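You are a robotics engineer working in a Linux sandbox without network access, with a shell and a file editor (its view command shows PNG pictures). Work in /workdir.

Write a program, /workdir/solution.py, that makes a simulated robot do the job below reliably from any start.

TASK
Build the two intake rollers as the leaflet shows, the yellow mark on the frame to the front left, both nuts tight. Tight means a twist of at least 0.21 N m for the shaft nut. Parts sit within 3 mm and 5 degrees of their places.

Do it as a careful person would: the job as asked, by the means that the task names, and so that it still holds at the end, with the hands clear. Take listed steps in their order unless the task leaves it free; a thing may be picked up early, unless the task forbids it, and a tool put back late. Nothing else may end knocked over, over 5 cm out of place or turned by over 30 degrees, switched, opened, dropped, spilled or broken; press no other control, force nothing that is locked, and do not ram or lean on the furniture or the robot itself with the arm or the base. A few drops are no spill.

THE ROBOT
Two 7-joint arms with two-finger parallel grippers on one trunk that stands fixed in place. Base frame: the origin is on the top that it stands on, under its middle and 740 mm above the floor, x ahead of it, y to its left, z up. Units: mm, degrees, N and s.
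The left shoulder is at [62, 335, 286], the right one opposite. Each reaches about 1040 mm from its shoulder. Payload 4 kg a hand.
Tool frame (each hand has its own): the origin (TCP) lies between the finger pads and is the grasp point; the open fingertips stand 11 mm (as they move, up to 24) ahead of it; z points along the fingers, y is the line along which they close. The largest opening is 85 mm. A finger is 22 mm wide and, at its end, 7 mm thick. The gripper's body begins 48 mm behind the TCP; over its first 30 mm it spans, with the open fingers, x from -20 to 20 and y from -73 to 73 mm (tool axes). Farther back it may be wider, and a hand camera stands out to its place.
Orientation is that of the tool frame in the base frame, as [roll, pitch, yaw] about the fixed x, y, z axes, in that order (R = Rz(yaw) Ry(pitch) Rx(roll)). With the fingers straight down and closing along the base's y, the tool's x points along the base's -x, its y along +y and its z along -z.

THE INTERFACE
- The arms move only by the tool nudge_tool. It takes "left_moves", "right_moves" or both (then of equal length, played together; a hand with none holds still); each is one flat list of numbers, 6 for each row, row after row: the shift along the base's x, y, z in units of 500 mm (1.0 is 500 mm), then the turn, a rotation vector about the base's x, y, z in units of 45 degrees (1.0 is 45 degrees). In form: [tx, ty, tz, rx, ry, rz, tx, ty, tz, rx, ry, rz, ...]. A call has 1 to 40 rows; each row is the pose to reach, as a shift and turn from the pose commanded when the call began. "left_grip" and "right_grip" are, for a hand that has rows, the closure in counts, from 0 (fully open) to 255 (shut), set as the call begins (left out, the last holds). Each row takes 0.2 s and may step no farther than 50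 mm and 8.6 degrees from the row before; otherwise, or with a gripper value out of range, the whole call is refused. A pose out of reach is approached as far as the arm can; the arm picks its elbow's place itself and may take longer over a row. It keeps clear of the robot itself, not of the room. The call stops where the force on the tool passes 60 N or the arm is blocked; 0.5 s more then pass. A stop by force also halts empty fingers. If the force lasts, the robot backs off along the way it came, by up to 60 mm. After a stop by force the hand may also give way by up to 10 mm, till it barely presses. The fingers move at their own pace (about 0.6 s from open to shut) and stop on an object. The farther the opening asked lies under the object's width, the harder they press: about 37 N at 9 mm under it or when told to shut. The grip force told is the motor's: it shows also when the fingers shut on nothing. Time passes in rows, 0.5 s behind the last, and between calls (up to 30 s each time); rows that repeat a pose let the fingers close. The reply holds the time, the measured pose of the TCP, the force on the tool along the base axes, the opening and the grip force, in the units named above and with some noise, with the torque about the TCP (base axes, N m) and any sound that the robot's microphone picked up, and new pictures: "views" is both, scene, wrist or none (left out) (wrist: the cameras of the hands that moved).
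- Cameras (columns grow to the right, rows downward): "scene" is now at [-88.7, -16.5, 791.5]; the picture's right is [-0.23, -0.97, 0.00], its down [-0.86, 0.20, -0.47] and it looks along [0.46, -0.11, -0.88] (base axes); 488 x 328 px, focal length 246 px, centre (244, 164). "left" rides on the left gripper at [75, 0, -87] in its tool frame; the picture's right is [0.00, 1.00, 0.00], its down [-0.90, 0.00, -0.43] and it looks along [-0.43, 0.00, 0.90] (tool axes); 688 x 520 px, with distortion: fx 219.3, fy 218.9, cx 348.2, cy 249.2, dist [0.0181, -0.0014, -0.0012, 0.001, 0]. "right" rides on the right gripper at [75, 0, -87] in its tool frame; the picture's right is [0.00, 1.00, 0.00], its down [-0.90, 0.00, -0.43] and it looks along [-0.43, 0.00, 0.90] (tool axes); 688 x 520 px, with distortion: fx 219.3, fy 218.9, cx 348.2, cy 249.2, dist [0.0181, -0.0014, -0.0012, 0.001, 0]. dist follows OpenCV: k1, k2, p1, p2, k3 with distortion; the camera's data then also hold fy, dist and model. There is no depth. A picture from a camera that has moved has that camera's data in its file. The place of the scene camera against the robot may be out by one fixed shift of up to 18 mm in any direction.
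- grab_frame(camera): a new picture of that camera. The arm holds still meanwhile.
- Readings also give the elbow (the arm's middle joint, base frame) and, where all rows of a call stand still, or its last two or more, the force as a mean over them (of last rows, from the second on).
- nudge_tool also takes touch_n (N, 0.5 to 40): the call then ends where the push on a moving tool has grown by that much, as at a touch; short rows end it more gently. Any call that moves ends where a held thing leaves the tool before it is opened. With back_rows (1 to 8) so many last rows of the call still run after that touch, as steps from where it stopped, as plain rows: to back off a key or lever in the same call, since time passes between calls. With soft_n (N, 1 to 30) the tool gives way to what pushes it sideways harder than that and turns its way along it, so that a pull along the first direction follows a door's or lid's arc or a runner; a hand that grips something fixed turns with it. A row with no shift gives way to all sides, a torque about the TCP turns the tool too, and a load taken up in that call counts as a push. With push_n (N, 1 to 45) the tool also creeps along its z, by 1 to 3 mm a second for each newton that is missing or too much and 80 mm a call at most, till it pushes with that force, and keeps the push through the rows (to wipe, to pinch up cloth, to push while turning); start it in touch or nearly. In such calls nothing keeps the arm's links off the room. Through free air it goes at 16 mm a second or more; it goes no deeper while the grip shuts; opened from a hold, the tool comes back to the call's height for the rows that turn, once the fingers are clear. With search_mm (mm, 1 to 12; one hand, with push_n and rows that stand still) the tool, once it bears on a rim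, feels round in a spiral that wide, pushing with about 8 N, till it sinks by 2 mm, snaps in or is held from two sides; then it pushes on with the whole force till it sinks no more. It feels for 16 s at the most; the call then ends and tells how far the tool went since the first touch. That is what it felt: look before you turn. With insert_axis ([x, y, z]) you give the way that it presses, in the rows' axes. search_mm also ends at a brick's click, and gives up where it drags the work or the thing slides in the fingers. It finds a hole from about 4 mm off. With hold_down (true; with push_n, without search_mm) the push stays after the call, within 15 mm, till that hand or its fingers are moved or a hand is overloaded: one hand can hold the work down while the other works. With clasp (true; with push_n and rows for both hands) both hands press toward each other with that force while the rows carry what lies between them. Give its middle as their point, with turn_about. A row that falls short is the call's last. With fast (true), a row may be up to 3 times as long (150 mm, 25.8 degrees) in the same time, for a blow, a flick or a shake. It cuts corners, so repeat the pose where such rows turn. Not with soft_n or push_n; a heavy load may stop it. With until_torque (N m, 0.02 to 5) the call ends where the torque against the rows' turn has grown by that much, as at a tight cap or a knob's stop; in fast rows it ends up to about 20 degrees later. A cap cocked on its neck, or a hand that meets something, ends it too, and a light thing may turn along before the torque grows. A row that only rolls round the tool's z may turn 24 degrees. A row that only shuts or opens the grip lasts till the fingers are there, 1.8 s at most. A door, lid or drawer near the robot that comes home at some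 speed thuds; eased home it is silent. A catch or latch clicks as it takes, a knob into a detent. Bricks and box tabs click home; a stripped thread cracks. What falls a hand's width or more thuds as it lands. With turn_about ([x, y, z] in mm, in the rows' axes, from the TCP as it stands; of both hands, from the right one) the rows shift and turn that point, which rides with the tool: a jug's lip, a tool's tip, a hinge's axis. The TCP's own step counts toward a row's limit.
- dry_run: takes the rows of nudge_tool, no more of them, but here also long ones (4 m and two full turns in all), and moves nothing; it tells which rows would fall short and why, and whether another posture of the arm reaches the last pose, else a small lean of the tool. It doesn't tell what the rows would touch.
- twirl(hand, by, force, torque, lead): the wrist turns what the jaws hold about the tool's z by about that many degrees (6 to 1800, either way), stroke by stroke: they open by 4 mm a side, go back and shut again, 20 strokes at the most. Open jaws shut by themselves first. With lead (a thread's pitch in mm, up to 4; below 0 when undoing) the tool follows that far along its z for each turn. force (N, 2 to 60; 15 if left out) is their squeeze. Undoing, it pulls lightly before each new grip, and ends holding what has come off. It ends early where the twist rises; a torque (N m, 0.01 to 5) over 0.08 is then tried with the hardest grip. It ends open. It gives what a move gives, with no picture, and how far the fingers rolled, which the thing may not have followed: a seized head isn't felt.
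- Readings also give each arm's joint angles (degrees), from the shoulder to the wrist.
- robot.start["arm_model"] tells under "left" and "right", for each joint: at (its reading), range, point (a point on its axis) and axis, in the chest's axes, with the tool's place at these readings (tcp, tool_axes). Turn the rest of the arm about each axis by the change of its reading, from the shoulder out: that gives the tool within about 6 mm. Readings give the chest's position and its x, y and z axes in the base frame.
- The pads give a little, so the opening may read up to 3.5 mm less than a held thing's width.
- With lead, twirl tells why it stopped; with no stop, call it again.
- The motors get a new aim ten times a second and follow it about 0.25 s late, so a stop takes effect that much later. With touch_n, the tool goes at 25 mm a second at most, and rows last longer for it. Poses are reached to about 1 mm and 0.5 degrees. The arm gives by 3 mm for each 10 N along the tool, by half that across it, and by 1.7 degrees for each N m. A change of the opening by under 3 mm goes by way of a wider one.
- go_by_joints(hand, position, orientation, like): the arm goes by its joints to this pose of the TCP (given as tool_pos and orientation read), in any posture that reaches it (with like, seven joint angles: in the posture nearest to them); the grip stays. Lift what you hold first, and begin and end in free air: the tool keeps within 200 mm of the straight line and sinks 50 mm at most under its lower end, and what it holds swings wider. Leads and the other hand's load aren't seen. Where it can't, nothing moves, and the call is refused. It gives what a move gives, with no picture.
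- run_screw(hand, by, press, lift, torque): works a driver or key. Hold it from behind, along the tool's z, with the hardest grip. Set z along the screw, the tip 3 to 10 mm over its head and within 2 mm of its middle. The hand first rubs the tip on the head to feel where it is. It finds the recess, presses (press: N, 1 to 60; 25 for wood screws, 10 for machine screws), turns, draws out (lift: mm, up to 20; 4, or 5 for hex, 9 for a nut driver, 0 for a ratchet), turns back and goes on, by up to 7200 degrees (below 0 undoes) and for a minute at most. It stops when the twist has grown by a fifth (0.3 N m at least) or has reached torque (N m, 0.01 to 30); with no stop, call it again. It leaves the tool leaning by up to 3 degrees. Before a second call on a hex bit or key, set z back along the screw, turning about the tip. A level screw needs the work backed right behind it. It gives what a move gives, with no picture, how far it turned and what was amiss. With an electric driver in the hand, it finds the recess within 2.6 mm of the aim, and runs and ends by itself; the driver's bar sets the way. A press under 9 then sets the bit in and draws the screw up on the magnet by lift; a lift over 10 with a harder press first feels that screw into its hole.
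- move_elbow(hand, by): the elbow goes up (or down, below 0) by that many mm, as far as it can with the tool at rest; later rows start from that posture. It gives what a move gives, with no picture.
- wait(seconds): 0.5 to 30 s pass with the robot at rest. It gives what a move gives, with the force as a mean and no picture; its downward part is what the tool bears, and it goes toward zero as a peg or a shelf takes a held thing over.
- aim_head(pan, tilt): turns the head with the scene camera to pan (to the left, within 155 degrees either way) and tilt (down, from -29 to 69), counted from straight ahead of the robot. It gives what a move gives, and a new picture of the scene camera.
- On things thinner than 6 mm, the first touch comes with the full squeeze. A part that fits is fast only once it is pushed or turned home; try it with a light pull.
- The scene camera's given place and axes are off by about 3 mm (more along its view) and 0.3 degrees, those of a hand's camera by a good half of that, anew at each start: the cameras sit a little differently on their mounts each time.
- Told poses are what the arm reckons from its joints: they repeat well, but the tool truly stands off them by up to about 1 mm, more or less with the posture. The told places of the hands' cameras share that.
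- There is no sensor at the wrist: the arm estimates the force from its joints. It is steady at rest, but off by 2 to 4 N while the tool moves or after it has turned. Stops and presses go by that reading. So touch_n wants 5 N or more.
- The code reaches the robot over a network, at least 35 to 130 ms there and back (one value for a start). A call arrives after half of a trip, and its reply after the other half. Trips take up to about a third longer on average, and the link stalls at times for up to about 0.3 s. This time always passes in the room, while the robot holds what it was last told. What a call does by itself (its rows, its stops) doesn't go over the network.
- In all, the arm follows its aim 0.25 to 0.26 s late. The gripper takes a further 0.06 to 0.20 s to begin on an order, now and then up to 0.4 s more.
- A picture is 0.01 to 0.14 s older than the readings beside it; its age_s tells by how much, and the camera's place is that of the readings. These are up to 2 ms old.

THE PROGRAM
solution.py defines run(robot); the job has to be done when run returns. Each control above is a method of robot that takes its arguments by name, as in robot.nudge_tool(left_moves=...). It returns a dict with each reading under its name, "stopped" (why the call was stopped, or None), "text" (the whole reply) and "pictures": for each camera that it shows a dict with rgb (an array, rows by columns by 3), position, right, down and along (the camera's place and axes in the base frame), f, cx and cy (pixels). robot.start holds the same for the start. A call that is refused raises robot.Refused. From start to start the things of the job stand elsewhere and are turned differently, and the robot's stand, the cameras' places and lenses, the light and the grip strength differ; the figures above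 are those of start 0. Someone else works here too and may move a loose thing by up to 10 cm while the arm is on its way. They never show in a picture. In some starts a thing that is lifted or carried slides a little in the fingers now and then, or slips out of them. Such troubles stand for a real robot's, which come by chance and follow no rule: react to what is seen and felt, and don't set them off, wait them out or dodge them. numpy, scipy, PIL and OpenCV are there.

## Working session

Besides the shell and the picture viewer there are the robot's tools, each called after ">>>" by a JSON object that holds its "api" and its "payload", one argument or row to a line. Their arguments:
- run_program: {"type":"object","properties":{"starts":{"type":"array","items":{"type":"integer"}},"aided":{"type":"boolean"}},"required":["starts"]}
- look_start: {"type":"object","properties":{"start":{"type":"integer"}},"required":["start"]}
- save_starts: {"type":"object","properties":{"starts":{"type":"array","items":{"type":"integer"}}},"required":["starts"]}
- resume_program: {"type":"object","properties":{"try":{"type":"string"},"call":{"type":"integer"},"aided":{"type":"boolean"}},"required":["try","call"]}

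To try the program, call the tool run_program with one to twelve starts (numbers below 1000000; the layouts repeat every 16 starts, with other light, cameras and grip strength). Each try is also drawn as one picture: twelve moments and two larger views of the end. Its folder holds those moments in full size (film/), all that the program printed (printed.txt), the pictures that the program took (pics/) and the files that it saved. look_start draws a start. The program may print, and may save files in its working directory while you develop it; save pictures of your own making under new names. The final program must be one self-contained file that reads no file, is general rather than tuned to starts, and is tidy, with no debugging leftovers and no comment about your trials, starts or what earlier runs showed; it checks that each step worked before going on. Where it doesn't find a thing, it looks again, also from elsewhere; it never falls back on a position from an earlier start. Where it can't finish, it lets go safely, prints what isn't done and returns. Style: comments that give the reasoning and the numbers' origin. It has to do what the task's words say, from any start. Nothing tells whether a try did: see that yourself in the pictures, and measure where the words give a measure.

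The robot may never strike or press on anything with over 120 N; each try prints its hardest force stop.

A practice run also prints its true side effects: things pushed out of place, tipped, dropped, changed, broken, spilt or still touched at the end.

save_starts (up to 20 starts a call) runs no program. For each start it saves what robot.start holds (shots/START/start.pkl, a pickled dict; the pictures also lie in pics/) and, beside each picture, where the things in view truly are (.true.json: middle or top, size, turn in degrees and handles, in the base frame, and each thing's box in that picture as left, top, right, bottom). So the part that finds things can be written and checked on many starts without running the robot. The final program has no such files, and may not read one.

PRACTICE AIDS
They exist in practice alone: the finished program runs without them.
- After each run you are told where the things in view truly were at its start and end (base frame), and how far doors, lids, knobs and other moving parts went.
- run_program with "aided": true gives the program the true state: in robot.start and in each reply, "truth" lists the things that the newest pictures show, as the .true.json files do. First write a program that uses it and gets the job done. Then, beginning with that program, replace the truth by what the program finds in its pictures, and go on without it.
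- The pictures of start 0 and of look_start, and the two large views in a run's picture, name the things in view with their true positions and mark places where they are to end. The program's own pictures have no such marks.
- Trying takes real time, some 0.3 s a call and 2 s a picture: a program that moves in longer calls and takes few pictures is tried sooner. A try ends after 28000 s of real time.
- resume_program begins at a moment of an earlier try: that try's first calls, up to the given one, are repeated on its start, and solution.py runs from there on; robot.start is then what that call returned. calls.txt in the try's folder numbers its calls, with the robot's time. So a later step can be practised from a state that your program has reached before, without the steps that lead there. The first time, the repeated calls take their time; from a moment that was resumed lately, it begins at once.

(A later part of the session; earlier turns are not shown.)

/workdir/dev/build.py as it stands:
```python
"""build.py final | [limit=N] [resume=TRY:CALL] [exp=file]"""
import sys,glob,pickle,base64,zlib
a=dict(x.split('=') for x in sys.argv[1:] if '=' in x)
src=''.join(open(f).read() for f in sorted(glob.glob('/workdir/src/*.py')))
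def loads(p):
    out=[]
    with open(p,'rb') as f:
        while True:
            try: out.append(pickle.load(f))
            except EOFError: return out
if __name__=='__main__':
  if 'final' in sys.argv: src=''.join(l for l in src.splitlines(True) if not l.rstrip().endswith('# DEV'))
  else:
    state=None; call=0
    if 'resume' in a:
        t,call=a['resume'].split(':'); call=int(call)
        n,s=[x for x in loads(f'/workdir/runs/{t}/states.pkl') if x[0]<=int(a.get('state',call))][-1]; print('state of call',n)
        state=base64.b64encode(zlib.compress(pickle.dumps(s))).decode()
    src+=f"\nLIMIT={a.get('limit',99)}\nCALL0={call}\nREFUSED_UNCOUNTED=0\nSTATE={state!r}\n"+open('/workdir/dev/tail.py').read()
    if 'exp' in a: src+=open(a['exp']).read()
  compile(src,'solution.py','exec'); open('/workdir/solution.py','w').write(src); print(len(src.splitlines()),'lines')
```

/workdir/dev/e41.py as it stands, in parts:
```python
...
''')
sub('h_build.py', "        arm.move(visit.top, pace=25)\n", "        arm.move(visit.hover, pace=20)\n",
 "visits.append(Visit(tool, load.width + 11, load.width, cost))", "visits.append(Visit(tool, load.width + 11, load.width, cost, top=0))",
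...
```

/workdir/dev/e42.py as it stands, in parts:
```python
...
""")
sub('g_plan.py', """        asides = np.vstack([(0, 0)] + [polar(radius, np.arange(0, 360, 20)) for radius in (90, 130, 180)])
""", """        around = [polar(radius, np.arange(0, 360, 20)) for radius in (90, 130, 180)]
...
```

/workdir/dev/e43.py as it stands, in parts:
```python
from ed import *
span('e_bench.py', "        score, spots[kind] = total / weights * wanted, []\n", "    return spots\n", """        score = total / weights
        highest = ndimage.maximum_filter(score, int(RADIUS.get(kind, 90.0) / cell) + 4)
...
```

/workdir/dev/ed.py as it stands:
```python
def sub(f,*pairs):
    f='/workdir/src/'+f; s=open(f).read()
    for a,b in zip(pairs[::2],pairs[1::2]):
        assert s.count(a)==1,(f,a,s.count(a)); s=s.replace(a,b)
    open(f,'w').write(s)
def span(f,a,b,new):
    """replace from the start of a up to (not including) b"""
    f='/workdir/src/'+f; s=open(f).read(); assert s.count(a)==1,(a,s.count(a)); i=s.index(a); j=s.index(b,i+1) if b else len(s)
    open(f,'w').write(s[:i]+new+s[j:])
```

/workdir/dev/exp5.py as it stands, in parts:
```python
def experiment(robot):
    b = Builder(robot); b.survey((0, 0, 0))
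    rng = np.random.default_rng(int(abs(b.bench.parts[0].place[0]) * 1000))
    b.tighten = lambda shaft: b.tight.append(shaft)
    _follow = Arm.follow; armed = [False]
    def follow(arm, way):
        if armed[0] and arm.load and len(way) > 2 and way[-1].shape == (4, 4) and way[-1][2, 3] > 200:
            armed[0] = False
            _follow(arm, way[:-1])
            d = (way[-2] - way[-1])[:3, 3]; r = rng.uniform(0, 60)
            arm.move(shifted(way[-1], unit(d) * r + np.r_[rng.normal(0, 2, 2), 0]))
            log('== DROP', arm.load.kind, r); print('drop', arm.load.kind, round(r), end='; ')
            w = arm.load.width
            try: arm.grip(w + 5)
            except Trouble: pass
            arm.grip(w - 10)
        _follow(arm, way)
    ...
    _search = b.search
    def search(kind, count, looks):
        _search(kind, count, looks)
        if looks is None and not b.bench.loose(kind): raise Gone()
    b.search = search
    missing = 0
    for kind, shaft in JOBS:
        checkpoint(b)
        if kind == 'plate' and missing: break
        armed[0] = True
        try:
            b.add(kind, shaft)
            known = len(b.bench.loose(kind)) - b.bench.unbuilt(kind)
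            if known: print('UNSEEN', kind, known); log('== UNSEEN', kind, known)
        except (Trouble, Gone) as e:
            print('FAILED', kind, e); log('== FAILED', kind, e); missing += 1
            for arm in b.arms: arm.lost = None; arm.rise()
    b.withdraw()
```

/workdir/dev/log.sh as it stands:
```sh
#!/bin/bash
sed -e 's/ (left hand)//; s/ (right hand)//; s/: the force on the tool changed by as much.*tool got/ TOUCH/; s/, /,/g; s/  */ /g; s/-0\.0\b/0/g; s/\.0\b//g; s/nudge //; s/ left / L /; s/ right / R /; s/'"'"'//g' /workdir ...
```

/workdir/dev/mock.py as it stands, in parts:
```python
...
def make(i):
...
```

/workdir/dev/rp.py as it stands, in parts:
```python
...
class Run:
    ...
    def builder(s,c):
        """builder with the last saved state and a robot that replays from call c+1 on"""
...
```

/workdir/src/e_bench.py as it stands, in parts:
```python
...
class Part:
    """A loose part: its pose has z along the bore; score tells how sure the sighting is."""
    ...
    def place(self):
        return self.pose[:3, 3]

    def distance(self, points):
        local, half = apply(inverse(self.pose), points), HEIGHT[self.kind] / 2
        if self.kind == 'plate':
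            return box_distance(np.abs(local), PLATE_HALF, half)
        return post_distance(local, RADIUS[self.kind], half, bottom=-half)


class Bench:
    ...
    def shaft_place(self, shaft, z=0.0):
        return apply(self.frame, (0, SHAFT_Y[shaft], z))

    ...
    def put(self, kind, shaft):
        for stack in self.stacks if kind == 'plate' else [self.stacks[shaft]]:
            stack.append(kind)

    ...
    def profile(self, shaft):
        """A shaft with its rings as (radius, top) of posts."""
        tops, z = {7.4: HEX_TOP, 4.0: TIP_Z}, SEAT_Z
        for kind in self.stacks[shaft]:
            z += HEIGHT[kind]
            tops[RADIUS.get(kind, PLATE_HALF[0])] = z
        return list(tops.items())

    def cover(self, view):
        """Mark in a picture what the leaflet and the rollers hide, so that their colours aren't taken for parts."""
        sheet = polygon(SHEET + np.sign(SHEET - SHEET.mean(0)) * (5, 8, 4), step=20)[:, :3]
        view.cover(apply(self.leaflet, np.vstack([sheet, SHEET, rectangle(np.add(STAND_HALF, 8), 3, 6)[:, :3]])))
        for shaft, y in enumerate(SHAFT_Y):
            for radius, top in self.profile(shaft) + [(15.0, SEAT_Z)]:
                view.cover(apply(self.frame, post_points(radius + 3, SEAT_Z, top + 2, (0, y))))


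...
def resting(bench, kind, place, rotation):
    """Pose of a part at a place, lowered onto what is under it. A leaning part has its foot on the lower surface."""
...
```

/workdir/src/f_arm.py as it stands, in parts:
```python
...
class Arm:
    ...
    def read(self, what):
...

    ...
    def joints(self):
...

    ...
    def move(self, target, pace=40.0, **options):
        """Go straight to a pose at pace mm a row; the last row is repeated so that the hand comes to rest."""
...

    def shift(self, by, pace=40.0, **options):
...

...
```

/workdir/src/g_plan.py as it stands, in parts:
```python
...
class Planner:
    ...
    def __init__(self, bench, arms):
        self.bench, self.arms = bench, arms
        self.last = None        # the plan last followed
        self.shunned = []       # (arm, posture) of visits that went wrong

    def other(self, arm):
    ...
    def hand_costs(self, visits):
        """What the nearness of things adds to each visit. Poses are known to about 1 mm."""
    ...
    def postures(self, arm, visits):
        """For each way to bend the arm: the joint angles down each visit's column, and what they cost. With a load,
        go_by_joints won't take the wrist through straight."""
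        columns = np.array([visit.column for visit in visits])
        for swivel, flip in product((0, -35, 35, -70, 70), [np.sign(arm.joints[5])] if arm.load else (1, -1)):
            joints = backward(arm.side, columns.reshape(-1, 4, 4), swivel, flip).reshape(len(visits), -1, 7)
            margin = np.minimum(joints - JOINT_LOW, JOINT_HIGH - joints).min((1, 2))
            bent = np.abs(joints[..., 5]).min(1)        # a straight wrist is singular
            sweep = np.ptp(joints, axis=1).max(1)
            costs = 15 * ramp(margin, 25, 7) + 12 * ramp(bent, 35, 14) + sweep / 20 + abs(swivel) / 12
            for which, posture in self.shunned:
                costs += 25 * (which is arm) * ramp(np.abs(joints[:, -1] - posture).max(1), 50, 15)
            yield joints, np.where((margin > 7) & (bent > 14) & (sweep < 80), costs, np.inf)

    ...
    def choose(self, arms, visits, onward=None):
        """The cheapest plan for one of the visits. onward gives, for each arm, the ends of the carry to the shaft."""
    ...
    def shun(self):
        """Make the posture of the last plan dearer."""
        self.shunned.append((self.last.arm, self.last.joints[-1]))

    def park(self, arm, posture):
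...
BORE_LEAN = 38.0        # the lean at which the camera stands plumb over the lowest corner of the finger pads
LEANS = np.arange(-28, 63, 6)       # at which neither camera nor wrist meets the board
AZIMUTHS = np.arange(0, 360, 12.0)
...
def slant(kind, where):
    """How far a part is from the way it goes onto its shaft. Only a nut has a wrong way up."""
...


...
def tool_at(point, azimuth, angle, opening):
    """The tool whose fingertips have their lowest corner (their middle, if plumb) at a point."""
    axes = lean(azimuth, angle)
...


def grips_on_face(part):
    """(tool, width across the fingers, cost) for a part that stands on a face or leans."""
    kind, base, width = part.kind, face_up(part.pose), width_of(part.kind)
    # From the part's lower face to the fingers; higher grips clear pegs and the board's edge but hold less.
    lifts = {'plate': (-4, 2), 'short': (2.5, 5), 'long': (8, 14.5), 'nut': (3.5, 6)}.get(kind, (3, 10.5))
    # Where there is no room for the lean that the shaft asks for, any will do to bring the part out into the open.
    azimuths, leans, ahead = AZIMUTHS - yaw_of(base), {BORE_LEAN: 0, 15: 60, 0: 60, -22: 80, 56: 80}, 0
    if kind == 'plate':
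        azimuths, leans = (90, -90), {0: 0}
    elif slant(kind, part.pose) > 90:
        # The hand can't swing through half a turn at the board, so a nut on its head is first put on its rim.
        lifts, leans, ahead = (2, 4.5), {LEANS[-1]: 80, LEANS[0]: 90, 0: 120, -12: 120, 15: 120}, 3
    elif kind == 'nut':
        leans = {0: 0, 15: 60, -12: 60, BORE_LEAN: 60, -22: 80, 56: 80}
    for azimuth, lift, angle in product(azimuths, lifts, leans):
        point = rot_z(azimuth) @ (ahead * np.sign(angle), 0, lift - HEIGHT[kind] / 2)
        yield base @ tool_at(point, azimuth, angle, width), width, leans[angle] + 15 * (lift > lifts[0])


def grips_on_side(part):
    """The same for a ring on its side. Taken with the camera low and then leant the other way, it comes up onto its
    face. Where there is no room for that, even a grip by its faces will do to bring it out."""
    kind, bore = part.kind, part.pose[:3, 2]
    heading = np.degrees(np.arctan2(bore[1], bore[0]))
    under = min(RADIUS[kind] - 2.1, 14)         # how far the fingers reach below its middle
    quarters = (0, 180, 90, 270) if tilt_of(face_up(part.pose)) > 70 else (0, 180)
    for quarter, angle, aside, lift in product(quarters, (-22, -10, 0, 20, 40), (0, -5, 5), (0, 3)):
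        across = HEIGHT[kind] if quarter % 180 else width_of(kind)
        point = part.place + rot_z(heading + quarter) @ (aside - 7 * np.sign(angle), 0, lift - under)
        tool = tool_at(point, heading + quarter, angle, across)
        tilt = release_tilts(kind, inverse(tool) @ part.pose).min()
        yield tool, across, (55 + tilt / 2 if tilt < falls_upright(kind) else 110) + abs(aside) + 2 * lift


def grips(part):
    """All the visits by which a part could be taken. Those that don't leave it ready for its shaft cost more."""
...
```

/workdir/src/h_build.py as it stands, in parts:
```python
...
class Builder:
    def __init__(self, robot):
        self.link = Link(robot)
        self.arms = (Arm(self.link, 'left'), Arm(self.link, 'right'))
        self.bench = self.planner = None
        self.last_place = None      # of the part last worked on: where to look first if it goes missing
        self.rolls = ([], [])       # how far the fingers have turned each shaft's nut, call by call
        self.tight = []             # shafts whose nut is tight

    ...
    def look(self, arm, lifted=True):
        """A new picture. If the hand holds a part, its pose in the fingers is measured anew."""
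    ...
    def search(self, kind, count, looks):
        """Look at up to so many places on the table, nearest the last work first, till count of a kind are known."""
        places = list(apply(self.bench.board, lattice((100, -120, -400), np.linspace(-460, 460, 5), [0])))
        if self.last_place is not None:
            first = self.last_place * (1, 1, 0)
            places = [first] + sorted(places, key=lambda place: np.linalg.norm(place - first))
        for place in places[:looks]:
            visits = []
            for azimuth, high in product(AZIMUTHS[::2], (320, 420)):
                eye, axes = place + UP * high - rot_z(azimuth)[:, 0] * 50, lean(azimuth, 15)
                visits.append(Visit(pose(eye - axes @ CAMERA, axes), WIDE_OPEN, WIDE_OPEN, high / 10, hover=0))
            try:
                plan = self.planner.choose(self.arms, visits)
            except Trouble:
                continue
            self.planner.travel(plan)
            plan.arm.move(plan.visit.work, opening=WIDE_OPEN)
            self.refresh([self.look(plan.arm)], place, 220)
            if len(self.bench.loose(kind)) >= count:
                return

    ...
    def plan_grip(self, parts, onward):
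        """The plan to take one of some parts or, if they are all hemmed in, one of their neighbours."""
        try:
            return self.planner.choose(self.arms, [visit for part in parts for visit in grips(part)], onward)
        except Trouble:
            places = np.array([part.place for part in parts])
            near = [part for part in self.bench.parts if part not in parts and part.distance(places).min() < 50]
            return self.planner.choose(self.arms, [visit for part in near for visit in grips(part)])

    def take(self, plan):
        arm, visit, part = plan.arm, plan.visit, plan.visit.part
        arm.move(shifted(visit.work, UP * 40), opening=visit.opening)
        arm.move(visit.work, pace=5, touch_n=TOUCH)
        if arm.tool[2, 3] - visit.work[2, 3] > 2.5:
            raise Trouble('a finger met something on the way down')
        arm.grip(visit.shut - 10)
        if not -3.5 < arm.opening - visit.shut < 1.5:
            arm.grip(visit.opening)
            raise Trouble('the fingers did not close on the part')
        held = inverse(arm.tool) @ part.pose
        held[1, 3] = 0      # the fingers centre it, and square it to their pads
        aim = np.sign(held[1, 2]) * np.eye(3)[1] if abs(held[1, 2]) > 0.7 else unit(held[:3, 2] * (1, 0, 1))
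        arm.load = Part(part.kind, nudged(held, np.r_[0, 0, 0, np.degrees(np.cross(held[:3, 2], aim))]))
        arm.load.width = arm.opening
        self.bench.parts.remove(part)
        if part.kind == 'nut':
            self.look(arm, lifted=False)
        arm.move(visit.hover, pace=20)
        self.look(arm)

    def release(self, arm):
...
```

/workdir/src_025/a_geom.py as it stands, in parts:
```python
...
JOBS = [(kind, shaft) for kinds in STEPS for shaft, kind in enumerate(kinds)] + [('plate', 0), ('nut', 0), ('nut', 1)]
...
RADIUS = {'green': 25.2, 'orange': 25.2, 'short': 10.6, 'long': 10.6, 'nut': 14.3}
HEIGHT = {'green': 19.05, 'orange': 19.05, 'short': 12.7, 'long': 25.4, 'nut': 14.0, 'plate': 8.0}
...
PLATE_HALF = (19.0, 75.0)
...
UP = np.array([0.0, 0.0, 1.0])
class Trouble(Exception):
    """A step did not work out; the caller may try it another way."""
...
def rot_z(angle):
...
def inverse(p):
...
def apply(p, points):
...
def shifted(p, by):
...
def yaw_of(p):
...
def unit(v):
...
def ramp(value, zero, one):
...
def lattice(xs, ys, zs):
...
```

```bash
cd /workdir/dev; cat > t28.py <<'EOF'
from rp import *
for s in (6,7,8,10):
    R=Run(f'028_start{s}'); n,st=R.states[-1]; b=R.builder(n)
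    print(s,b.bench.stacks, b.bench.frame[:3,3], yaw_of(b.bench.frame))
    for p in b.bench.parts:
        l=inverse(b.bench.frame)@p.pose
        if p.kind not in('plate','nut'): print('  ',p.kind,'frame',l[:3,3].round(),'bore',l[:3,2],round(p.score,2),'base',p.place.round(),'leaflet',apply(inverse(b.bench.leaflet),p.place).round())
EOF
python3 t28.py; ./log.sh 028_start8 > /tmp/l8.txt; n=$(grep -n "TROUBLE.*finger met" /tmp/l8.txt | sed -n 1p | cut -d: -f1); sed -n "$((n-10)),$((n+60))p" /tmp/l8.txt | grep -E "found|pic|TOUCH|travel.*\(\)" | cut -c1-220
```

```text
6 (['long', 'green', 'short', 'orange', 'short', 'green'], ['short', 'orange', 'short', 'green', 'orange', 'long']) [484.35  -3.26   0.  ] -45.21574006415752
   short frame [-27.  60.  34.] bore [0. 0. 1.] 0.96 base [507.  58.  34.] leaflet [254. 102.  34.]
7 (['long', 'green', 'short', 'orange', 'green'], ['short', 'orange', 'short', 'green', 'orange', 'long']) [494.17  91.93   0.  ] 0.20565979104604315
   short frame [27. 34. 34.] bore [0. 0. 1.] 0.65 base [521. 126.  34.] leaflet [335.  80.  34.]
8 (['long', 'green', 'short', 'orange', 'short'], ['short', 'orange', 'short', 'green', 'orange']) [ 494.46 -106.62    0.  ] 0.18916495468266425
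   short frame [12. -3. 34.] bore [0. 0. 1.] 0.92 base [ 506. -110.   34.] leaflet [ 302. -116.   34.]
   short frame [ 39. -43.  34.] bore [0. 0. 1.] 0.84 base [ 534. -149.   34.] leaflet [ 323. -159.   34.]
   long frame [-564.   93.   11.] bore [1.   0.01 0.  ] 0.57 base [-70. -15.  11.] leaflet [-254.   60.   11.]
10 (['long', 'green', 'short', 'orange', 'short', 'green', 'short'], ['short', 'orange', 'short', 'green', 'short']) [484.73  -3.93   0.  ] -44.86864618115992
   long frame [ 14. -76.  41.] bore [0. 0. 1.] 0.77 base [441. -68.  41.] leaflet [ 299. -134.   41.]
#429 pic left
#431 pic left
found ((short [508 -110.5 34.4] 0.00 58.32 0.78))
travel L [508 -110.5 55.1] cost 60.00 [39.8] () [45 48 0 46 0 85 -105] [45 57 0 62 0 61 -105]
#433 t758 L 10 [-0.1 0.5 -40.4 0 0 0] {touch_n: 8} -> [508.8 -112.2 85.9] F [1.9 0.1 1.1] op 35.60 stopped in row 5 TOUCH
#437 pic left
found ((short [505.8 -110.4 34.4] 0.00 59.82 0.79))
#441 pic left
#443 pic left
found ((short [534.6 -150.6 34.4] 0.00 59.99 0.73) (short [507.2 -109.9 34.4] 0.00 59.75 0.71))
travel L [507.2 -109.9 55.1] cost 60.00 [34.6] () [45 48 0 47 0 85 -105] [45 57 0 62 0 61 -105]
#445 t776 L 10 [-0.1 0.1 -40 0.1 0 0.1] {touch_n: 8} -> [507.8 -110.4 85.6] F [0.6 -0.3 0.7] op 36.00 stopped in row 5 TOUCH
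#449 pic left
found ((short [505.6 -109.1 34.4] 0.00 59.92 0.86))
#457 pic right
#459 pic right
found ((short [507.7 -109.3 34.4] 0.00 59.33 0.83))
travel R [507.7 -109.3 55.1] cost 60.00 [24.9] () [26 29 0 82 0 69 34] [26 43 0 94 0 43 34]
#461 t810 R 9 [-0.2 0.1 -39.8 -0.3 -0.3 0.3] {touch_n: 8} -> [507.5 -108.6 84.7] F [0.2 0.5 1.3] op 35.30 stopped in row 4 TOUCH
#465 pic right
found ((short [506 -109.7 34.4] 0.00 0.08 0.89) (short [530.3 -31.3 38.6] 90.00 28.58 0.58))
#470 pic right
#472 pic right
```

```bash
cd /workdir/dev; cat t26.py; cat > e44.py <<'EOF'
from ed import *
span('g_plan.py', "    # Where there is no room for the lean that the shaft asks for", "\n\ndef grips_on_side", """    # Each way is a lean, how far the fingertips stand ahead of the part's middle, and a cost. Where there is no room
    # for the lean that the shaft asks for, any will do to bring the part out into the open.
    azimuths = AZIMUTHS - yaw_of(base)
    ways = [(BORE_LEAN, 0, 60 * (kind == 'nut')), (0, 0, 60 * (kind != 'nut')),
            (15, 0, 60), (-12, 0, 60), (15, -11, 70), (-22, 0, 80), (56, 0, 80), (15, -18, 90)]
    if kind == 'plate':
        azimuths, ways = (90, -90), [(0, 0, 0)]
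    elif slant(kind, part.pose) > 90:
        # The hand can't swing through half a turn at the board, so a nut on its head is first put on its rim.
        lifts, ways = (2, 4.5), [(LEANS[-1], 3, 80), (LEANS[0], -3, 90), (0, 0, 120), (-12, -3, 120), (15, 3, 120)]
    for azimuth, lift, (angle, ahead, cost) in product(azimuths, lifts, ways):
        point = rot_z(azimuth) @ (ahead, 0, lift - HEIGHT[kind] / 2)
        yield base @ tool_at(point, azimuth, angle, width), width, cost + 15 * (lift > lifts[0])
""")
sub('g_plan.py', """        self.shunned = []       # (arm, posture) of visits that went wrong
""", """        self.shunned = []       # plans that went wrong
""", """            for which, posture in self.shunned:
                costs += 25 * (which is arm) * ramp(np.abs(joints[:, -1] - posture).max(1), 50, 15)
""", """            for plan in self.shunned:
                costs += 25 * (plan.arm is arm) * ramp(np.abs(joints[:, -1] - plan.joints[-1]).max(1), 50, 15)
                costs += 15 * ramp(np.abs(columns[:, -1] - plan.visit.work)[:, :3, :3].max((1, 2)), 0.5, 0.2)
""", '''        """Make the posture of the last plan dearer."""
        self.shunned.append((self.last.arm, self.last.joints[-1]))
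''', '''        """Make the arm's posture and the hand's attitude of the last plan dearer."""
        self.shunned.append(self.last)
''')
sub('h_build.py', """        arm.move(visit.hover, pace=20)
        self.look(arm)
""", """        out = self.bench.way_out(part)
        if out.any():
            arm.shift(out, pace=5)
        arm.move(shifted(visit.hover, out), pace=20)
        self.look(arm)
""", '''        """The plan to take one of some parts or, if they are all hemmed in, one of their neighbours."""
        try:
            return self.planner.choose(self.arms, [visit for part in parts for visit in grips(part)], onward)
        except Trouble:
            places = np.array([part.place for part in parts])
            near = [part for part in self.bench.parts if part not in parts and part.distance(places).min() < 50]
            return self.planner.choose(self.arms, [visit for part in near for visit in grips(part)])
''', '''        """The plan to take one of some parts or, if they are all hemmed in, one of their neighbours. Failing that,
        their sightings are in doubt: they are dropped, so that the parts are looked for anew."""
        places = np.array([part.place for part in parts])
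        near = [part for part in self.bench.parts if part not in parts and part.distance(places).min() < 50]
        for choice, ends in ((parts, onward), (near, None)):
            try:
                return self.planner.choose(self.arms, [visit for part in choice for visit in grips(part)], ends)
            except Trouble:
                continue
        self.bench.parts = [part for part in self.bench.parts if part not in parts]
        raise Trouble('no hand can get at the part')
''', """        places = list(apply(self.bench.board, lattice((100, -120, -400), np.linspace(-460, 460, 5), [0])))
""", """        self.searches += 1
        aside = rot_z(137 * self.searches)[:, 0] * 45       # each search looks from somewhere else
        places = list(apply(self.bench.board, lattice((100, -120, -400), np.linspace(-460, 460, 5), [0])))
""", "place + UP * high - rot_z(azimuth)[:, 0] * 50", "place + aside + UP * high - rot_z(azimuth)[:, 0] * 50",
"""        self.rolls = ([], [])""", """        self.searches = 0
        self.rolls = ([], [])""")
sub('e_bench.py', """    def cover(self, view):
""", '''    def way_out(self, part):
        """The shift that brings a loose part 3 mm clear of a roller that overhangs it."""
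        for shaft in (0, 1):
            away = (part.place - self.shaft_place(shaft)) * (1, 1, 0)
            lack = max(self.profile(shaft))[0] + RADIUS.get(part.kind, PLATE_HALF[0]) + 3 - np.linalg.norm(away)
            if lack > 0:
                return unit(away) * lack
        return np.zeros(3)

    def cover(self, view):
''')
EOF
time python3 t26.py 1; python3 e44.py; time python3 t26.py 1
```

```text
from mock import *
rng=np.random.default_rng(1)
i=int(sys.argv[1])
for kind,n,rot in (('short',4,0),('short',12,90),('green',6,0),('nut',15,0),('nut',15,180)):
    m,b=make(i); b.bench.parts=[]
    for k,s in JOBS[:n]: b.bench.put(k,s)
    print(kind,n,rot); t=time.time(); cnt=0
    for x in (-60,-42,-28,0,28,42,60):
        row=''
        for y in range(-112,113,16):
            pl=apply(b.bench.frame,(x,y,0)); p=Part(kind,resting(b.bench,kind,pl,rot_z(rng.uniform(0,360))@rot_y(rot)))
            if b.bench.fixture_distance(np.vstack([SHAPES[kind].corners(p.pose),p.place])).min()<-0.5: row+='   #'; continue
            b.bench.parts=[p]; cnt+=1
            try: plan=b.planner.choose(b.arms,grips(p)); row+='%4.0f'%b.planner.hand_costs([plan.visit])[0]
            except Trouble: row+='   X'
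        print(row)
    print('cpu %.1f each'%((time.time()-t)/cnt))
short 4 0
   0  15  13  15  15  13  17  13  17  13  15  15  13  15   0
  13   #  14  14  18  14  14  14  14  14  18  14  14   #  12
  14   #  42   #   # 146  18  14 120 147   #   #   X   #  14
  14   #   #   #   #   #   X  30   X   #   #   #   #   #  14
  14   #  40   #   #  72  18  14  80 146   #   #  42   #  14
  12   #  14 106  44  14  14  14  19  14 164  14  14   #  13
   0  18  13  15  15  13  13  13  13  13  15  15  13  19   1
cpu 0.5 each
short 12 90
   6   0  38   9  11  11  30  17  11  18  54  46  19   3   0
  10   #  20   4   3  20  16  16   4   4   3   9   3   #   0
   0   #   4   #   #   #  16  36   X 134   #   # 165   #   7
   3   #   #   #   #   #  72   X   X   #   #   #   #   #   0
   0   #  17   #   #   #   X   X   X 141   #   #   X   #   1
   2   #  19   4   4  16   1  16  16  21  18  16   4   #   0
   0   7  15  53  19  90  20  19  20  13  16  18  16   1   2
cpu 0.2 each
green 6 0
   #   #   #   #   #   #   #   #   #   #   #   #   #   #   4
   #   #   #   #   #   #  12  12  12   #   #   #   #   #   #
   #   #   #   #   #   #   #  12   #   #   #   #   #   #   #
   #   #   #   #   #   #   #  20   #   #   #   #   #   #   #
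   #   #   #   #   #   #   #  12   #   #   #   #   #   #   #
   #   #   #   #   #   #  12  12  16   #   #   #   #   #   #
   0   #   #   #   #   #   #   #   #   #   #   #   #   #   0
cpu 0.4 each
nut 15 0
   9  18  24  38  52  65  19  16  15  61 101 101  50  14   4
  22   #  10  10  12  10  10  20  10  10  12  10  10   #  16
  20   #   #   #   #   # 138  10 139   #   #   #   #   #  72
  20   #   #   #   #   #   X   X   X   #   #   #   #   #  20
  20   #   #   #   #   # 139  33 138   #   #   #   #   #  72
  22   #  10  18  37  10  10  19  10  33  68  10  10   #  16
   9  18   X   X   X   X  19  13  15  61   X   X  50  14   4
cpu 0.5 each
nut 15 180
   0  14   X   X   X   X  20  16  15  61   X   X  50  18   0
   0   #  16  92   X  16  16  16  16  16   X  95  16   #   0
   0   #   #   #   #   #   X  71   X   #   #   #   #   #   0
   0   #   #   #   #   #   X   X   X   #   #   #   #   #   0
   0   #   #   #   #   #   X  71   X   #   #   #   #   #   0
   1   #  16  95   X  16  17  16  16  16   X  92  16   #   1
   0   0   X   X   X   X  20  13  15  61   X   X  50  14   0
cpu 0.4 each
short 4 0
   0  15  13  15  15  13  17  13  17  13  15  15  13  15   0
  13   #  14  14  18  14  14  14  14  14  18  14  14   #  12
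  14   #  42   #   # 146  18  14  17 147   #   #   X   #  14
  14   #   #   #   #   #   X  30   X   #   #   #   #   #  14
  14   #  40   #   #  72  18  14  17 146   #   #  42   #  14
  12   #  14 106  34  14  14  14  19  14  20  14  14   #  13
   0  18  13  15  15  13  13  13  13  13  15  15  13  19   1
cpu 0.7 each
short 12 90
   6   0  38   9  11  11  30  17  11  18  54  46  19   3   0
  10   #  20   4   3  20  16  16   4   4   3   9   3   #   0
   0   #   4   #   #   #  16  36   X 134   #   # 165   #   7
   3   #   #   #   #   #  72   X   X   #   #   #   #   #   0
   0   #  17   #   #   #   X   X   X 141   #   #   X   #   1
   2   #  19   4   4  16   1  16  16  21  18  16   4   #   0
   0   7  15  53  19  90  20  19  20  13  16  18  16   1   2
cpu 0.2 each
green 6 0
   #   #   #   #   #   #   #   #   #   #   #   #   #   #   4
   #   #   #   #   #   #  12  12  12   #   #   #   #   #   #
   #   #   #   #   #   #   #  12   #   #   #   #   #   #   #
   #   #   #   #   #   #   #  20   #   #   #   #   #   #   #
   #   #   #   #   #   #   #  12   #   #   #   #   #   #   #
   #   #   #   #   #   #  12  12  12   #   #   #   #   #   #
   0   #   #   #   #   #   #   #   #   #   #   #   #   #   0
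cpu 1.0 each
nut 15 0
   9  18  24  38  52  65  19  16  15  61 101 101  50  14   4
  22   #  10  10  12  10  10  20  10  10  12  10  10   #  16
  20   #   #   #   #   #  18  10  18   #   #   #   #   #  72
  20   #   #   #   #   #   X   X   X   #   #   #   #   #  20
  20   #   #   #   #   #  18  20  18   #   #   #   #   #  72
  22   #  10  18  37  10  10  19  15  33  68  10  10   #  16
   9  18   X   X   X   X  19  13  15  61   X   X  50  14   4
cpu 0.8 each
nut 15 180
   0  14   X   X   X   X  20  16  15  61   X   X  50  18   0
   0   #  16  92   X  16  16  16  16  16   X  95  16   #   0
   0   #   #   #   #   #   X  71   X   #   #   #   #   #   0
   0   #   #   #   #   #   X   X   X   #   #   #   #   #   0
   0   #   #   #   #   #   X  71   X   #   #   #   #   #   0
   1   #  16  95   X  16  17  16  16  16   X  92  16   #   1
   0   0   X   X   X   X  20  13  15  61   X   X  50  14   0
cpu 0.4 each
real	2m11.542s
user	3m36.372s
sys	0m5.746s

real	2m51.920s
user	4m25.673s
sys	0m8.356s
```

```bash
cd /workdir/dev; cat > e45.py <<'EOF'
from ed import *
sub('g_plan.py', """    ways = [(BORE_LEAN, 0, 60 * (kind == 'nut')), (0, 0, 60 * (kind != 'nut')),
            (15, 0, 60), (-12, 0, 60), (15, -11, 70), (-22, 0, 80), (56, 0, 80), (15, -18, 90)]
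""", """    ways = [(BORE_LEAN, 0, 60 * (kind == 'nut')), (0, 0, 60 * (kind != 'nut')),
            (15, 0, 60), (-12, 0, 60), (15, -11, 70), (-22, 9, 80), (56, 0, 80), (-16, 17, 90)]
""")
EOF
python3 e45.py; cat > t29.py <<'EOF'
from mock import *
for i,kind,n,xy in ((6,'short',9,(-27,60)),(7,'short',8,(27,34)),(8,'short',9,(12,-3)),(8,'short',9,(39,-43)),(10,'long',12,(14,-76)),(1,'short',4,(-28,80)),(1,'short',13,(0,80)),(1,'short',13,(24,-55)),(1,'short',13,(-22,-55)),(1,'nut',15,(60,-48)),(1,'nut',15,(30,-55)),(1,'green',10,(37,-55)),(1,'short',6,(0,-20))):
    m,b=make(i); b.bench.parts=[]
    for k,s in JOBS[:n]: b.bench.put(k,s)
    p=Part(kind,resting(b.bench,kind,apply(b.bench.frame,(*xy,0)),np.eye(3))); b.bench.parts=[p]; t=time.time()
    try:
        plan=b.planner.choose(b.arms,grips(p)); print(i,kind,xy,plan.visit.cost,b.planner.hand_costs([plan.visit]),b.bench.way_out(p),'%.1fs'%(time.time()-t))
    except Trouble: print(i,kind,xy,'X')
EOF
python3 t29.py
```

```text
6 short (-27, 60) 90.0 [108.69] [-6.42  9.35  0.  ] 0.7s
7 short (27, 34) 90.0 [15.75] [ 3.63 -2.82  0.  ] 0.6s
8 short (12, -3) 60.0 [23.21] [0. 0. 0.] 0.6s
8 short (39, -43) 90.0 [2.45] [0. 0. 0.] 0.6s
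10 long (14, -76) X
1 short (-28, 80) 80.0 [17.51] [-0.94  0.84  0.  ] 0.6s
1 short (0, 80) X
1 short (24, -55) X
1 short (-22, -55) X
1 nut (60, -48) 90.0 [0.] [0. 0. 0.] 0.6s
1 nut (30, -55) 90.0 [12.52] [12.5  -0.01  0.  ] 0.6s
1 green (37, -55) 60.0 [32.7] [16.4  -0.01  0.  ] 0.6s
1 short (0, -20) X
```

```bash
cd /workdir/dev; cat > e46.py <<'EOF'
from ed import *
span('e_bench.py', "            away = (part.place - self.shaft_place(shaft)) * (1, 1, 0)\n", "        return np.zeros(3)\n", """            axis = self.shaft_place(shaft, part.place[2])
            lack = max(self.profile(shaft))[0] + 3 - part.distance(axis[None])[0]
            if lack > 0:
                return unit(part.place - axis) * lack
""")
EOF
python3 e46.py; python3 - <<'EOF'
s=open('exp5.py').read()
s=s.replace("armed[0] = False\n","armed[0] -= 1\n").replace("armed = [False]","armed = [0]").replace("armed[0] = True","armed[0] = {'plate': 2, 'nut': 3}.get(kind, 0)").replace("r = rng.uniform(0, 60)","r = rng.uniform(10, 70)")
open('exp6.py','w').write(s)
s=open('exp5.py').read()
s=s.replace("armed[0] = True","armed[0] = kind in ('short', 'long')").replace("r = rng.uniform(0, 60)","r = rng.uniform(26, 44)").replace("if kind == 'plate' and missing: break","if kind == 'plate' or missing: break")
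open('exp5b.py','w').write(s)
EOF
cd ..; python3 dev/build.py exp=dev/exp6.py
```

```text
2226 lines
```

>>> {"api": "run_program", "payload": {
  "starts": [11,12,13,14]
}}

```text
start 11: the program ran to its end; ended at 1243 s after 732 calls; force stops 0; side effects: ir nut1 was dropped, not set down; ir nut0 was dropped, not set down; ir bar was dropped, not set down; picture: runs/029_start11/film.png
truly, at the start (base frame, mm): long spacer middle [330.0, -292.0, 24.0], turned 47.0 degrees; green intake wheel middle [250.0, -67.0, 21.0], turned -135.0 degrees; short spacer middle [438.0, -265.0, 18.0], turned -56.0 degrees; orange intake wheel middle [724.0, 66.0, 21.0], turned -151.0 degrees; short spacer middle [675.0, 4.0, 18.0], turned 41.0 degrees; green intake wheel middle [587.0, 141.0, 21.0], turned 137.0 degrees; short spacer middle [140.0, -253.0, 6.0], turned 63.0 degrees; short spacer middle [733.0, -16.0, 6.0], turned -68.0 degrees; orange intake wheel middle [531.0, -215.0, 17.0], turned -27.0 degrees; short spacer middle [505.0, -150.0, 18.0], turned -107.0 degrees; green intake wheel middle [194.0, -309.0, 16.0], turned -114.0 degrees; short spacer middle [695.0, -62.0, 11.0], turned 42.0 degrees; orange intake wheel middle [583.0, -34.0, 21.0], turned -137.0 degrees; long spacer middle [735.0, 333.0, 13.0], turned -90.0 degrees; side plate middle [233.0, -255.0, 26.0], turned 135.0 degrees; shaft nut middle [682.0, 293.0, 19.0], turned 45.0 degrees
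truly, at the end (base frame, mm): green intake wheel middle [446.0, -43.0, 63.0], turned -135.0 degrees; orange intake wheel middle [523.0, 35.0, 114.0], turned 165.0 degrees; green intake wheel middle [523.0, 35.0, 82.0], turned 166.0 degrees; orange intake wheel middle [445.0, -43.0, 95.0], turned -15.0 degrees; green intake wheel middle [445.0, -43.0, 126.0], turned -75.0 degrees; orange intake wheel middle [523.0, 35.0, 51.0], turned -134.0 degrees; side plate middle [485.0, -3.0, 154.0], turned -135.0 degrees; shaft nut middle [536.0, 49.0, 165.0], turned 75.0 degrees; shaft nut middle [421.0, -23.0, 33.0], turned -33.0 degrees; drill pack charger cord middle [107.0, 693.0, 29.0]
drop plate 66; side plate: the part slipped out of the fingers
drop plate 40; side plate: the part slipped out of the fingers
drop nut 55; shaft nut: the part slipped out of the fingers
drop nut 68; shaft nut: the part slipped out of the fingers
drop nut 53; shaft nut: the part slipped out of the fingers
shaft nut: no hand can get at the part
shaft nut: no hand can get at the part
shaft nut: no hand can get at the part
shaft nut: no hand can get at the part
shaft nut: no hand can get at the part
FAILED nut the shaft nut could not be put on
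shaft nut: no hand can get at the part
shaft nut: the part slipped out of the fingers
drop nut 15; shaft nut: the part slipped out of the fingers
shaft nut: no hand can get at the part
shaft nut: no hand can get at the part
shaft nut: no hand can get at the part
shaft nut: no hand can get at the part
shaft nut: no hand can get at the part
FAILED nut the shaft nut could not be put on

start 12: the program ran to its end; ended at 1175 s after 673 calls; force stops 2, the hardest at 72 N; side effects: ir nut1 was dropped, not set down; ir nut0 was dropped, not set down; ir bar was dropped, not set down; picture: runs/029_start12/film.png
truly, at the start (base frame, mm): long spacer middle [450.0, -264.0, 24.0], turned 23.0 degrees; green intake wheel middle [165.0, -312.0, 10.0], turned 63.0 degrees; short spacer middle [234.0, -349.0, 11.0], turned -50.0 degrees; orange intake wheel middle [807.0, 90.0, 21.0], turned 114.0 degrees; short spacer middle [572.0, -35.0, 18.0], turned -63.0 degrees; green intake wheel middle [644.0, 373.0, 15.0], turned 26.0 degrees; short spacer middle [337.0, -167.0, 18.0], turned -138.0 degrees; short spacer middle [617.0, -85.0, 18.0], turned -10.0 degrees; orange intake wheel middle [506.0, -118.0, 21.0], turned 148.0 degrees; short spacer middle [540.0, -214.0, 11.0], turned 41.0 degrees; green intake wheel middle [251.0, -131.0, 21.0], turned 136.0 degrees; short spacer middle [739.0, 25.0, 18.0], turned 77.0 degrees; orange intake wheel middle [675.0, 131.0, 21.0], turned 81.0 degrees; long spacer middle [460.0, 147.0, 24.0], turned -114.0 degrees; side plate middle [233.0, -255.0, 26.0], turned 135.0 degrees; shaft nut middle [682.0, 293.0, 19.0], turned 45.0 degrees
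truly, at the end (base frame, mm): green intake wheel middle [542.0, 21.0, 126.0], turned 132.0 degrees; short spacer middle [542.0, 21.0, 142.0], turned 177.0 degrees; orange intake wheel middle [576.0, 126.0, 114.0], turned 72.0 degrees; green intake wheel middle [576.0, 126.0, 82.0], turned 12.0 degrees; orange intake wheel middle [542.0, 21.0, 95.0], turned -169.0 degrees; green intake wheel middle [542.0, 21.0, 63.0], turned -169.0 degrees; short spacer middle [542.0, 21.0, 110.0], turned 58.0 degrees; orange intake wheel middle [576.0, 126.0, 51.0], turned 132.0 degrees; long spacer middle [576.0, 126.0, 136.0], turned -103.0 degrees; side plate middle [494.0, 77.0, 23.0], turned -108.0 degrees; shaft nut middle [542.0, 21.0, 172.0], turned -29.0 degrees; shaft nut middle [562.0, 58.0, 33.0], turned -86.0 degrees
orange wheel: a finger met something on the way down
short spacer: the arm was stopped: stopped (left hand): the force on the tool passed its limit at 62 N (the readings are from after the stop); the commanded pose is now the measured one
short spacer: the arm was stopped: stopped (left hand): the force on the tool passed its limit at 72 N (the readings are from after the stop); the commanded pose is now the measured one
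short spacer: the frame is not in sight
short spacer: the stud was not where it should be
drop plate 29; side plate: the part slipped out of the fingers
drop plate 63; side plate: the part slipped out of the fingers
side plate: no hand can get at the part
side plate: no hand can get at the part
side plate: no hand can get at the part
side plate: no hand can get at the part
side plate: no hand can get at the part
side plate: no hand can get at the part
FAILED plate the side plate could not be put on
drop nut 33; shaft nut: the part slipped out of the fingers
drop nut 68; shaft nut: the part slipped out of the fingers
drop nut 65; shaft nut: the part slipped out of the fingers
shaft nut: no hand can get at the part
shaft nut: no hand can get at the part
shaft nut: no hand can get at the part
shaft nut: no hand can get at the part
shaft nut: no hand can get at the part
shaft nut: no hand can get at the part
shaft nut: no hand can get at the part
FAILED nut the shaft nut could not be put on

start 13: the program ran to its end; ended at 1101 s after 642 calls; force stops 0; side effects: ir nut1 on the floor; ir bar was dropped, not set down; ir nut1 was dropped, not set down; ir nut0 was dropped, not set down; picture: runs/029_start13/film.png
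truly, at the start (base frame, mm): long spacer middle [531.0, -122.0, 24.0], turned -115.0 degrees; green intake wheel middle [382.0, -119.0, 21.0], turned 153.0 degrees; short spacer middle [598.0, 129.0, 18.0], turned -49.0 degrees; orange intake wheel middle [671.0, 334.0, 19.0], turned -103.0 degrees; short spacer middle [522.0, 534.0, 6.0], turned 11.0 degrees; green intake wheel middle [421.0, 282.0, 21.0], turned 24.0 degrees; short spacer middle [431.0, 530.0, 6.0], turned -31.0 degrees; orange intake wheel middle [663.0, -101.0, 21.0], turned 25.0 degrees; short spacer middle [643.0, 3.0, 18.0], turned -151.0 degrees; green intake wheel middle [502.0, -334.0, 15.0], turned 44.0 degrees; short spacer middle [355.0, 433.0, 12.0], turned 140.0 degrees; orange intake wheel middle [655.0, 419.0, 21.0], turned 116.0 degrees; long spacer middle [590.0, 290.0, 24.0], turned 18.0 degrees; side plate middle [495.0, -265.0, 26.0], turned -180.0 degrees; shaft nut middle [425.0, 440.0, 19.0], turned 90.0 degrees; shaft nut middle [477.0, 456.0, 19.0], turned 153.0 degrees
truly, at the end (base frame, mm): green intake wheel middle [495.0, 35.0, 63.0], turned 151.0 degrees; orange intake wheel middle [495.0, 145.0, 114.0], turned -150.0 degrees; green intake wheel middle [495.0, 145.0, 82.0], turned 30.0 degrees; orange intake wheel middle [495.0, 35.0, 95.0], turned 30.0 degrees; green intake wheel middle [495.0, 35.0, 126.0], turned 90.0 degrees; orange intake wheel middle [495.0, 145.0, 51.0], turned 90.0 degrees; side plate middle [495.0, 90.0, 154.0], turned -90.0 degrees; shaft nut middle [495.0, 35.0, 172.0], turned 20.0 degrees; shaft nut middle [1494.0, 138.0, -733.0], turned 80.0 degrees
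green wheel: the fingers did not close on the part
short spacer: the part slipped out of the fingers
drop plate 49; side plate: the part slipped out of the fingers
drop plate 22; side plate: the part slipped out of the fingers
drop nut 34; shaft nut: the part slipped out of the fingers
drop nut 56; shaft nut: the part slipped out of the fingers
drop nut 44; shaft nut: the part slipped out of the fingers
UNSEEN nut -1
FAILED nut

start 14: the program ran to its end; ended at 1547 s after 838 calls; force stops 0; side effects: ir nut1 was dropped, not set down; ir nut0 was dropped, not set down; ir bar was dropped, not set down; picture: runs/029_start14/film.png
truly, at the start (base frame, mm): long spacer middle [688.0, -336.0, 13.0], turned -136.0 degrees; green intake wheel middle [450.0, -345.0, 21.0], turned -88.0 degrees; short spacer middle [658.0, -396.0, 18.0], turned 157.0 degrees; orange intake wheel middle [455.0, 42.0, 21.0], turned -174.0 degrees; short spacer middle [395.0, 313.0, 11.0], turned -5.0 degrees; green intake wheel middle [650.0, 157.0, 21.0], turned -172.0 degrees; short spacer middle [598.0, -227.0, 18.0], turned -113.0 degrees; short spacer middle [402.0, -21.0, 18.0], turned 29.0 degrees; orange intake wheel middle [675.0, -273.0, 18.0], turned -116.0 degrees; short spacer middle [597.0, -129.0, 18.0], turned 0.0 degrees; green intake wheel middle [359.0, -369.0, 19.0], turned 153.0 degrees; short spacer middle [564.0, 310.0, 6.0], turned 142.0 degrees; orange intake wheel middle [659.0, -42.0, 21.0], turned 3.0 degrees; long spacer middle [569.0, 4.0, 24.0], turned 13.0 degrees; side plate middle [495.0, -465.0, 26.0], turned 180.0 degrees; shaft nut middle [444.0, 223.0, 19.0], turned -115.0 degrees
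truly, at the end (base frame, mm): green intake wheel middle [494.0, -163.0, 63.0], turned -89.0 degrees; orange intake wheel middle [494.0, -163.0, 95.0], turned -149.0 degrees; short spacer middle [495.0, -163.0, 142.0], turned 115.0 degrees; green intake wheel middle [493.0, -54.0, 82.0], turned 151.0 degrees; short spacer middle [494.0, -163.0, 79.0], turned -89.0 degrees; short spacer middle [494.0, -163.0, 111.0], turned 3.0 degrees; orange intake wheel middle [493.0, -54.0, 114.0], turned 31.0 degrees; green intake wheel middle [494.0, -164.0, 126.0], turned -152.0 degrees; orange intake wheel middle [493.0, -54.0, 51.0], turned 31.0 degrees; long spacer middle [494.0, -163.0, 41.0], turned 18.0 degrees; side plate middle [531.0, -15.0, 145.0], turned 45.0 degrees; shaft nut middle [678.0, -301.0, 14.0], turned 74.0 degrees; shaft nut middle [480.0, -111.0, 33.0], turned 88.0 degrees
orange wheel: the ring binds on the shaft
orange wheel: the ring binds on the shaft
orange wheel: the ring binds on the shaft
drop plate 49; side plate: the part slipped out of the fingers
drop plate 14; side plate: the part slipped out of the fingers
shaft nut: the fingers did not close on the part
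drop nut 53; shaft nut: the part slipped out of the fingers
drop nut 57; shaft nut: the part slipped out of the fingers
shaft nut: the part slipped out of the fingers
drop nut 15; shaft nut: the part slipped out of the fingers
shaft nut: a finger met something on the way down
shaft nut: a finger met something on the way down
shaft nut: a finger met something on the way down
drop nut 69; shaft nut: the part slipped out of the fingers
shaft nut: a finger met something on the way down
shaft nut: no hand can get at the part
shaft nut: the arm was stopped: stopped in row 2 (left hand): the arm was blocked (hand on something outside); the commanded pose is now the measured one
shaft nut: the arm was stopped: stopped in row 2 (left hand): the arm was blocked (hand on something outside); the commanded pose is now the measured one
FAILED nut the shaft nut could not be put on
```

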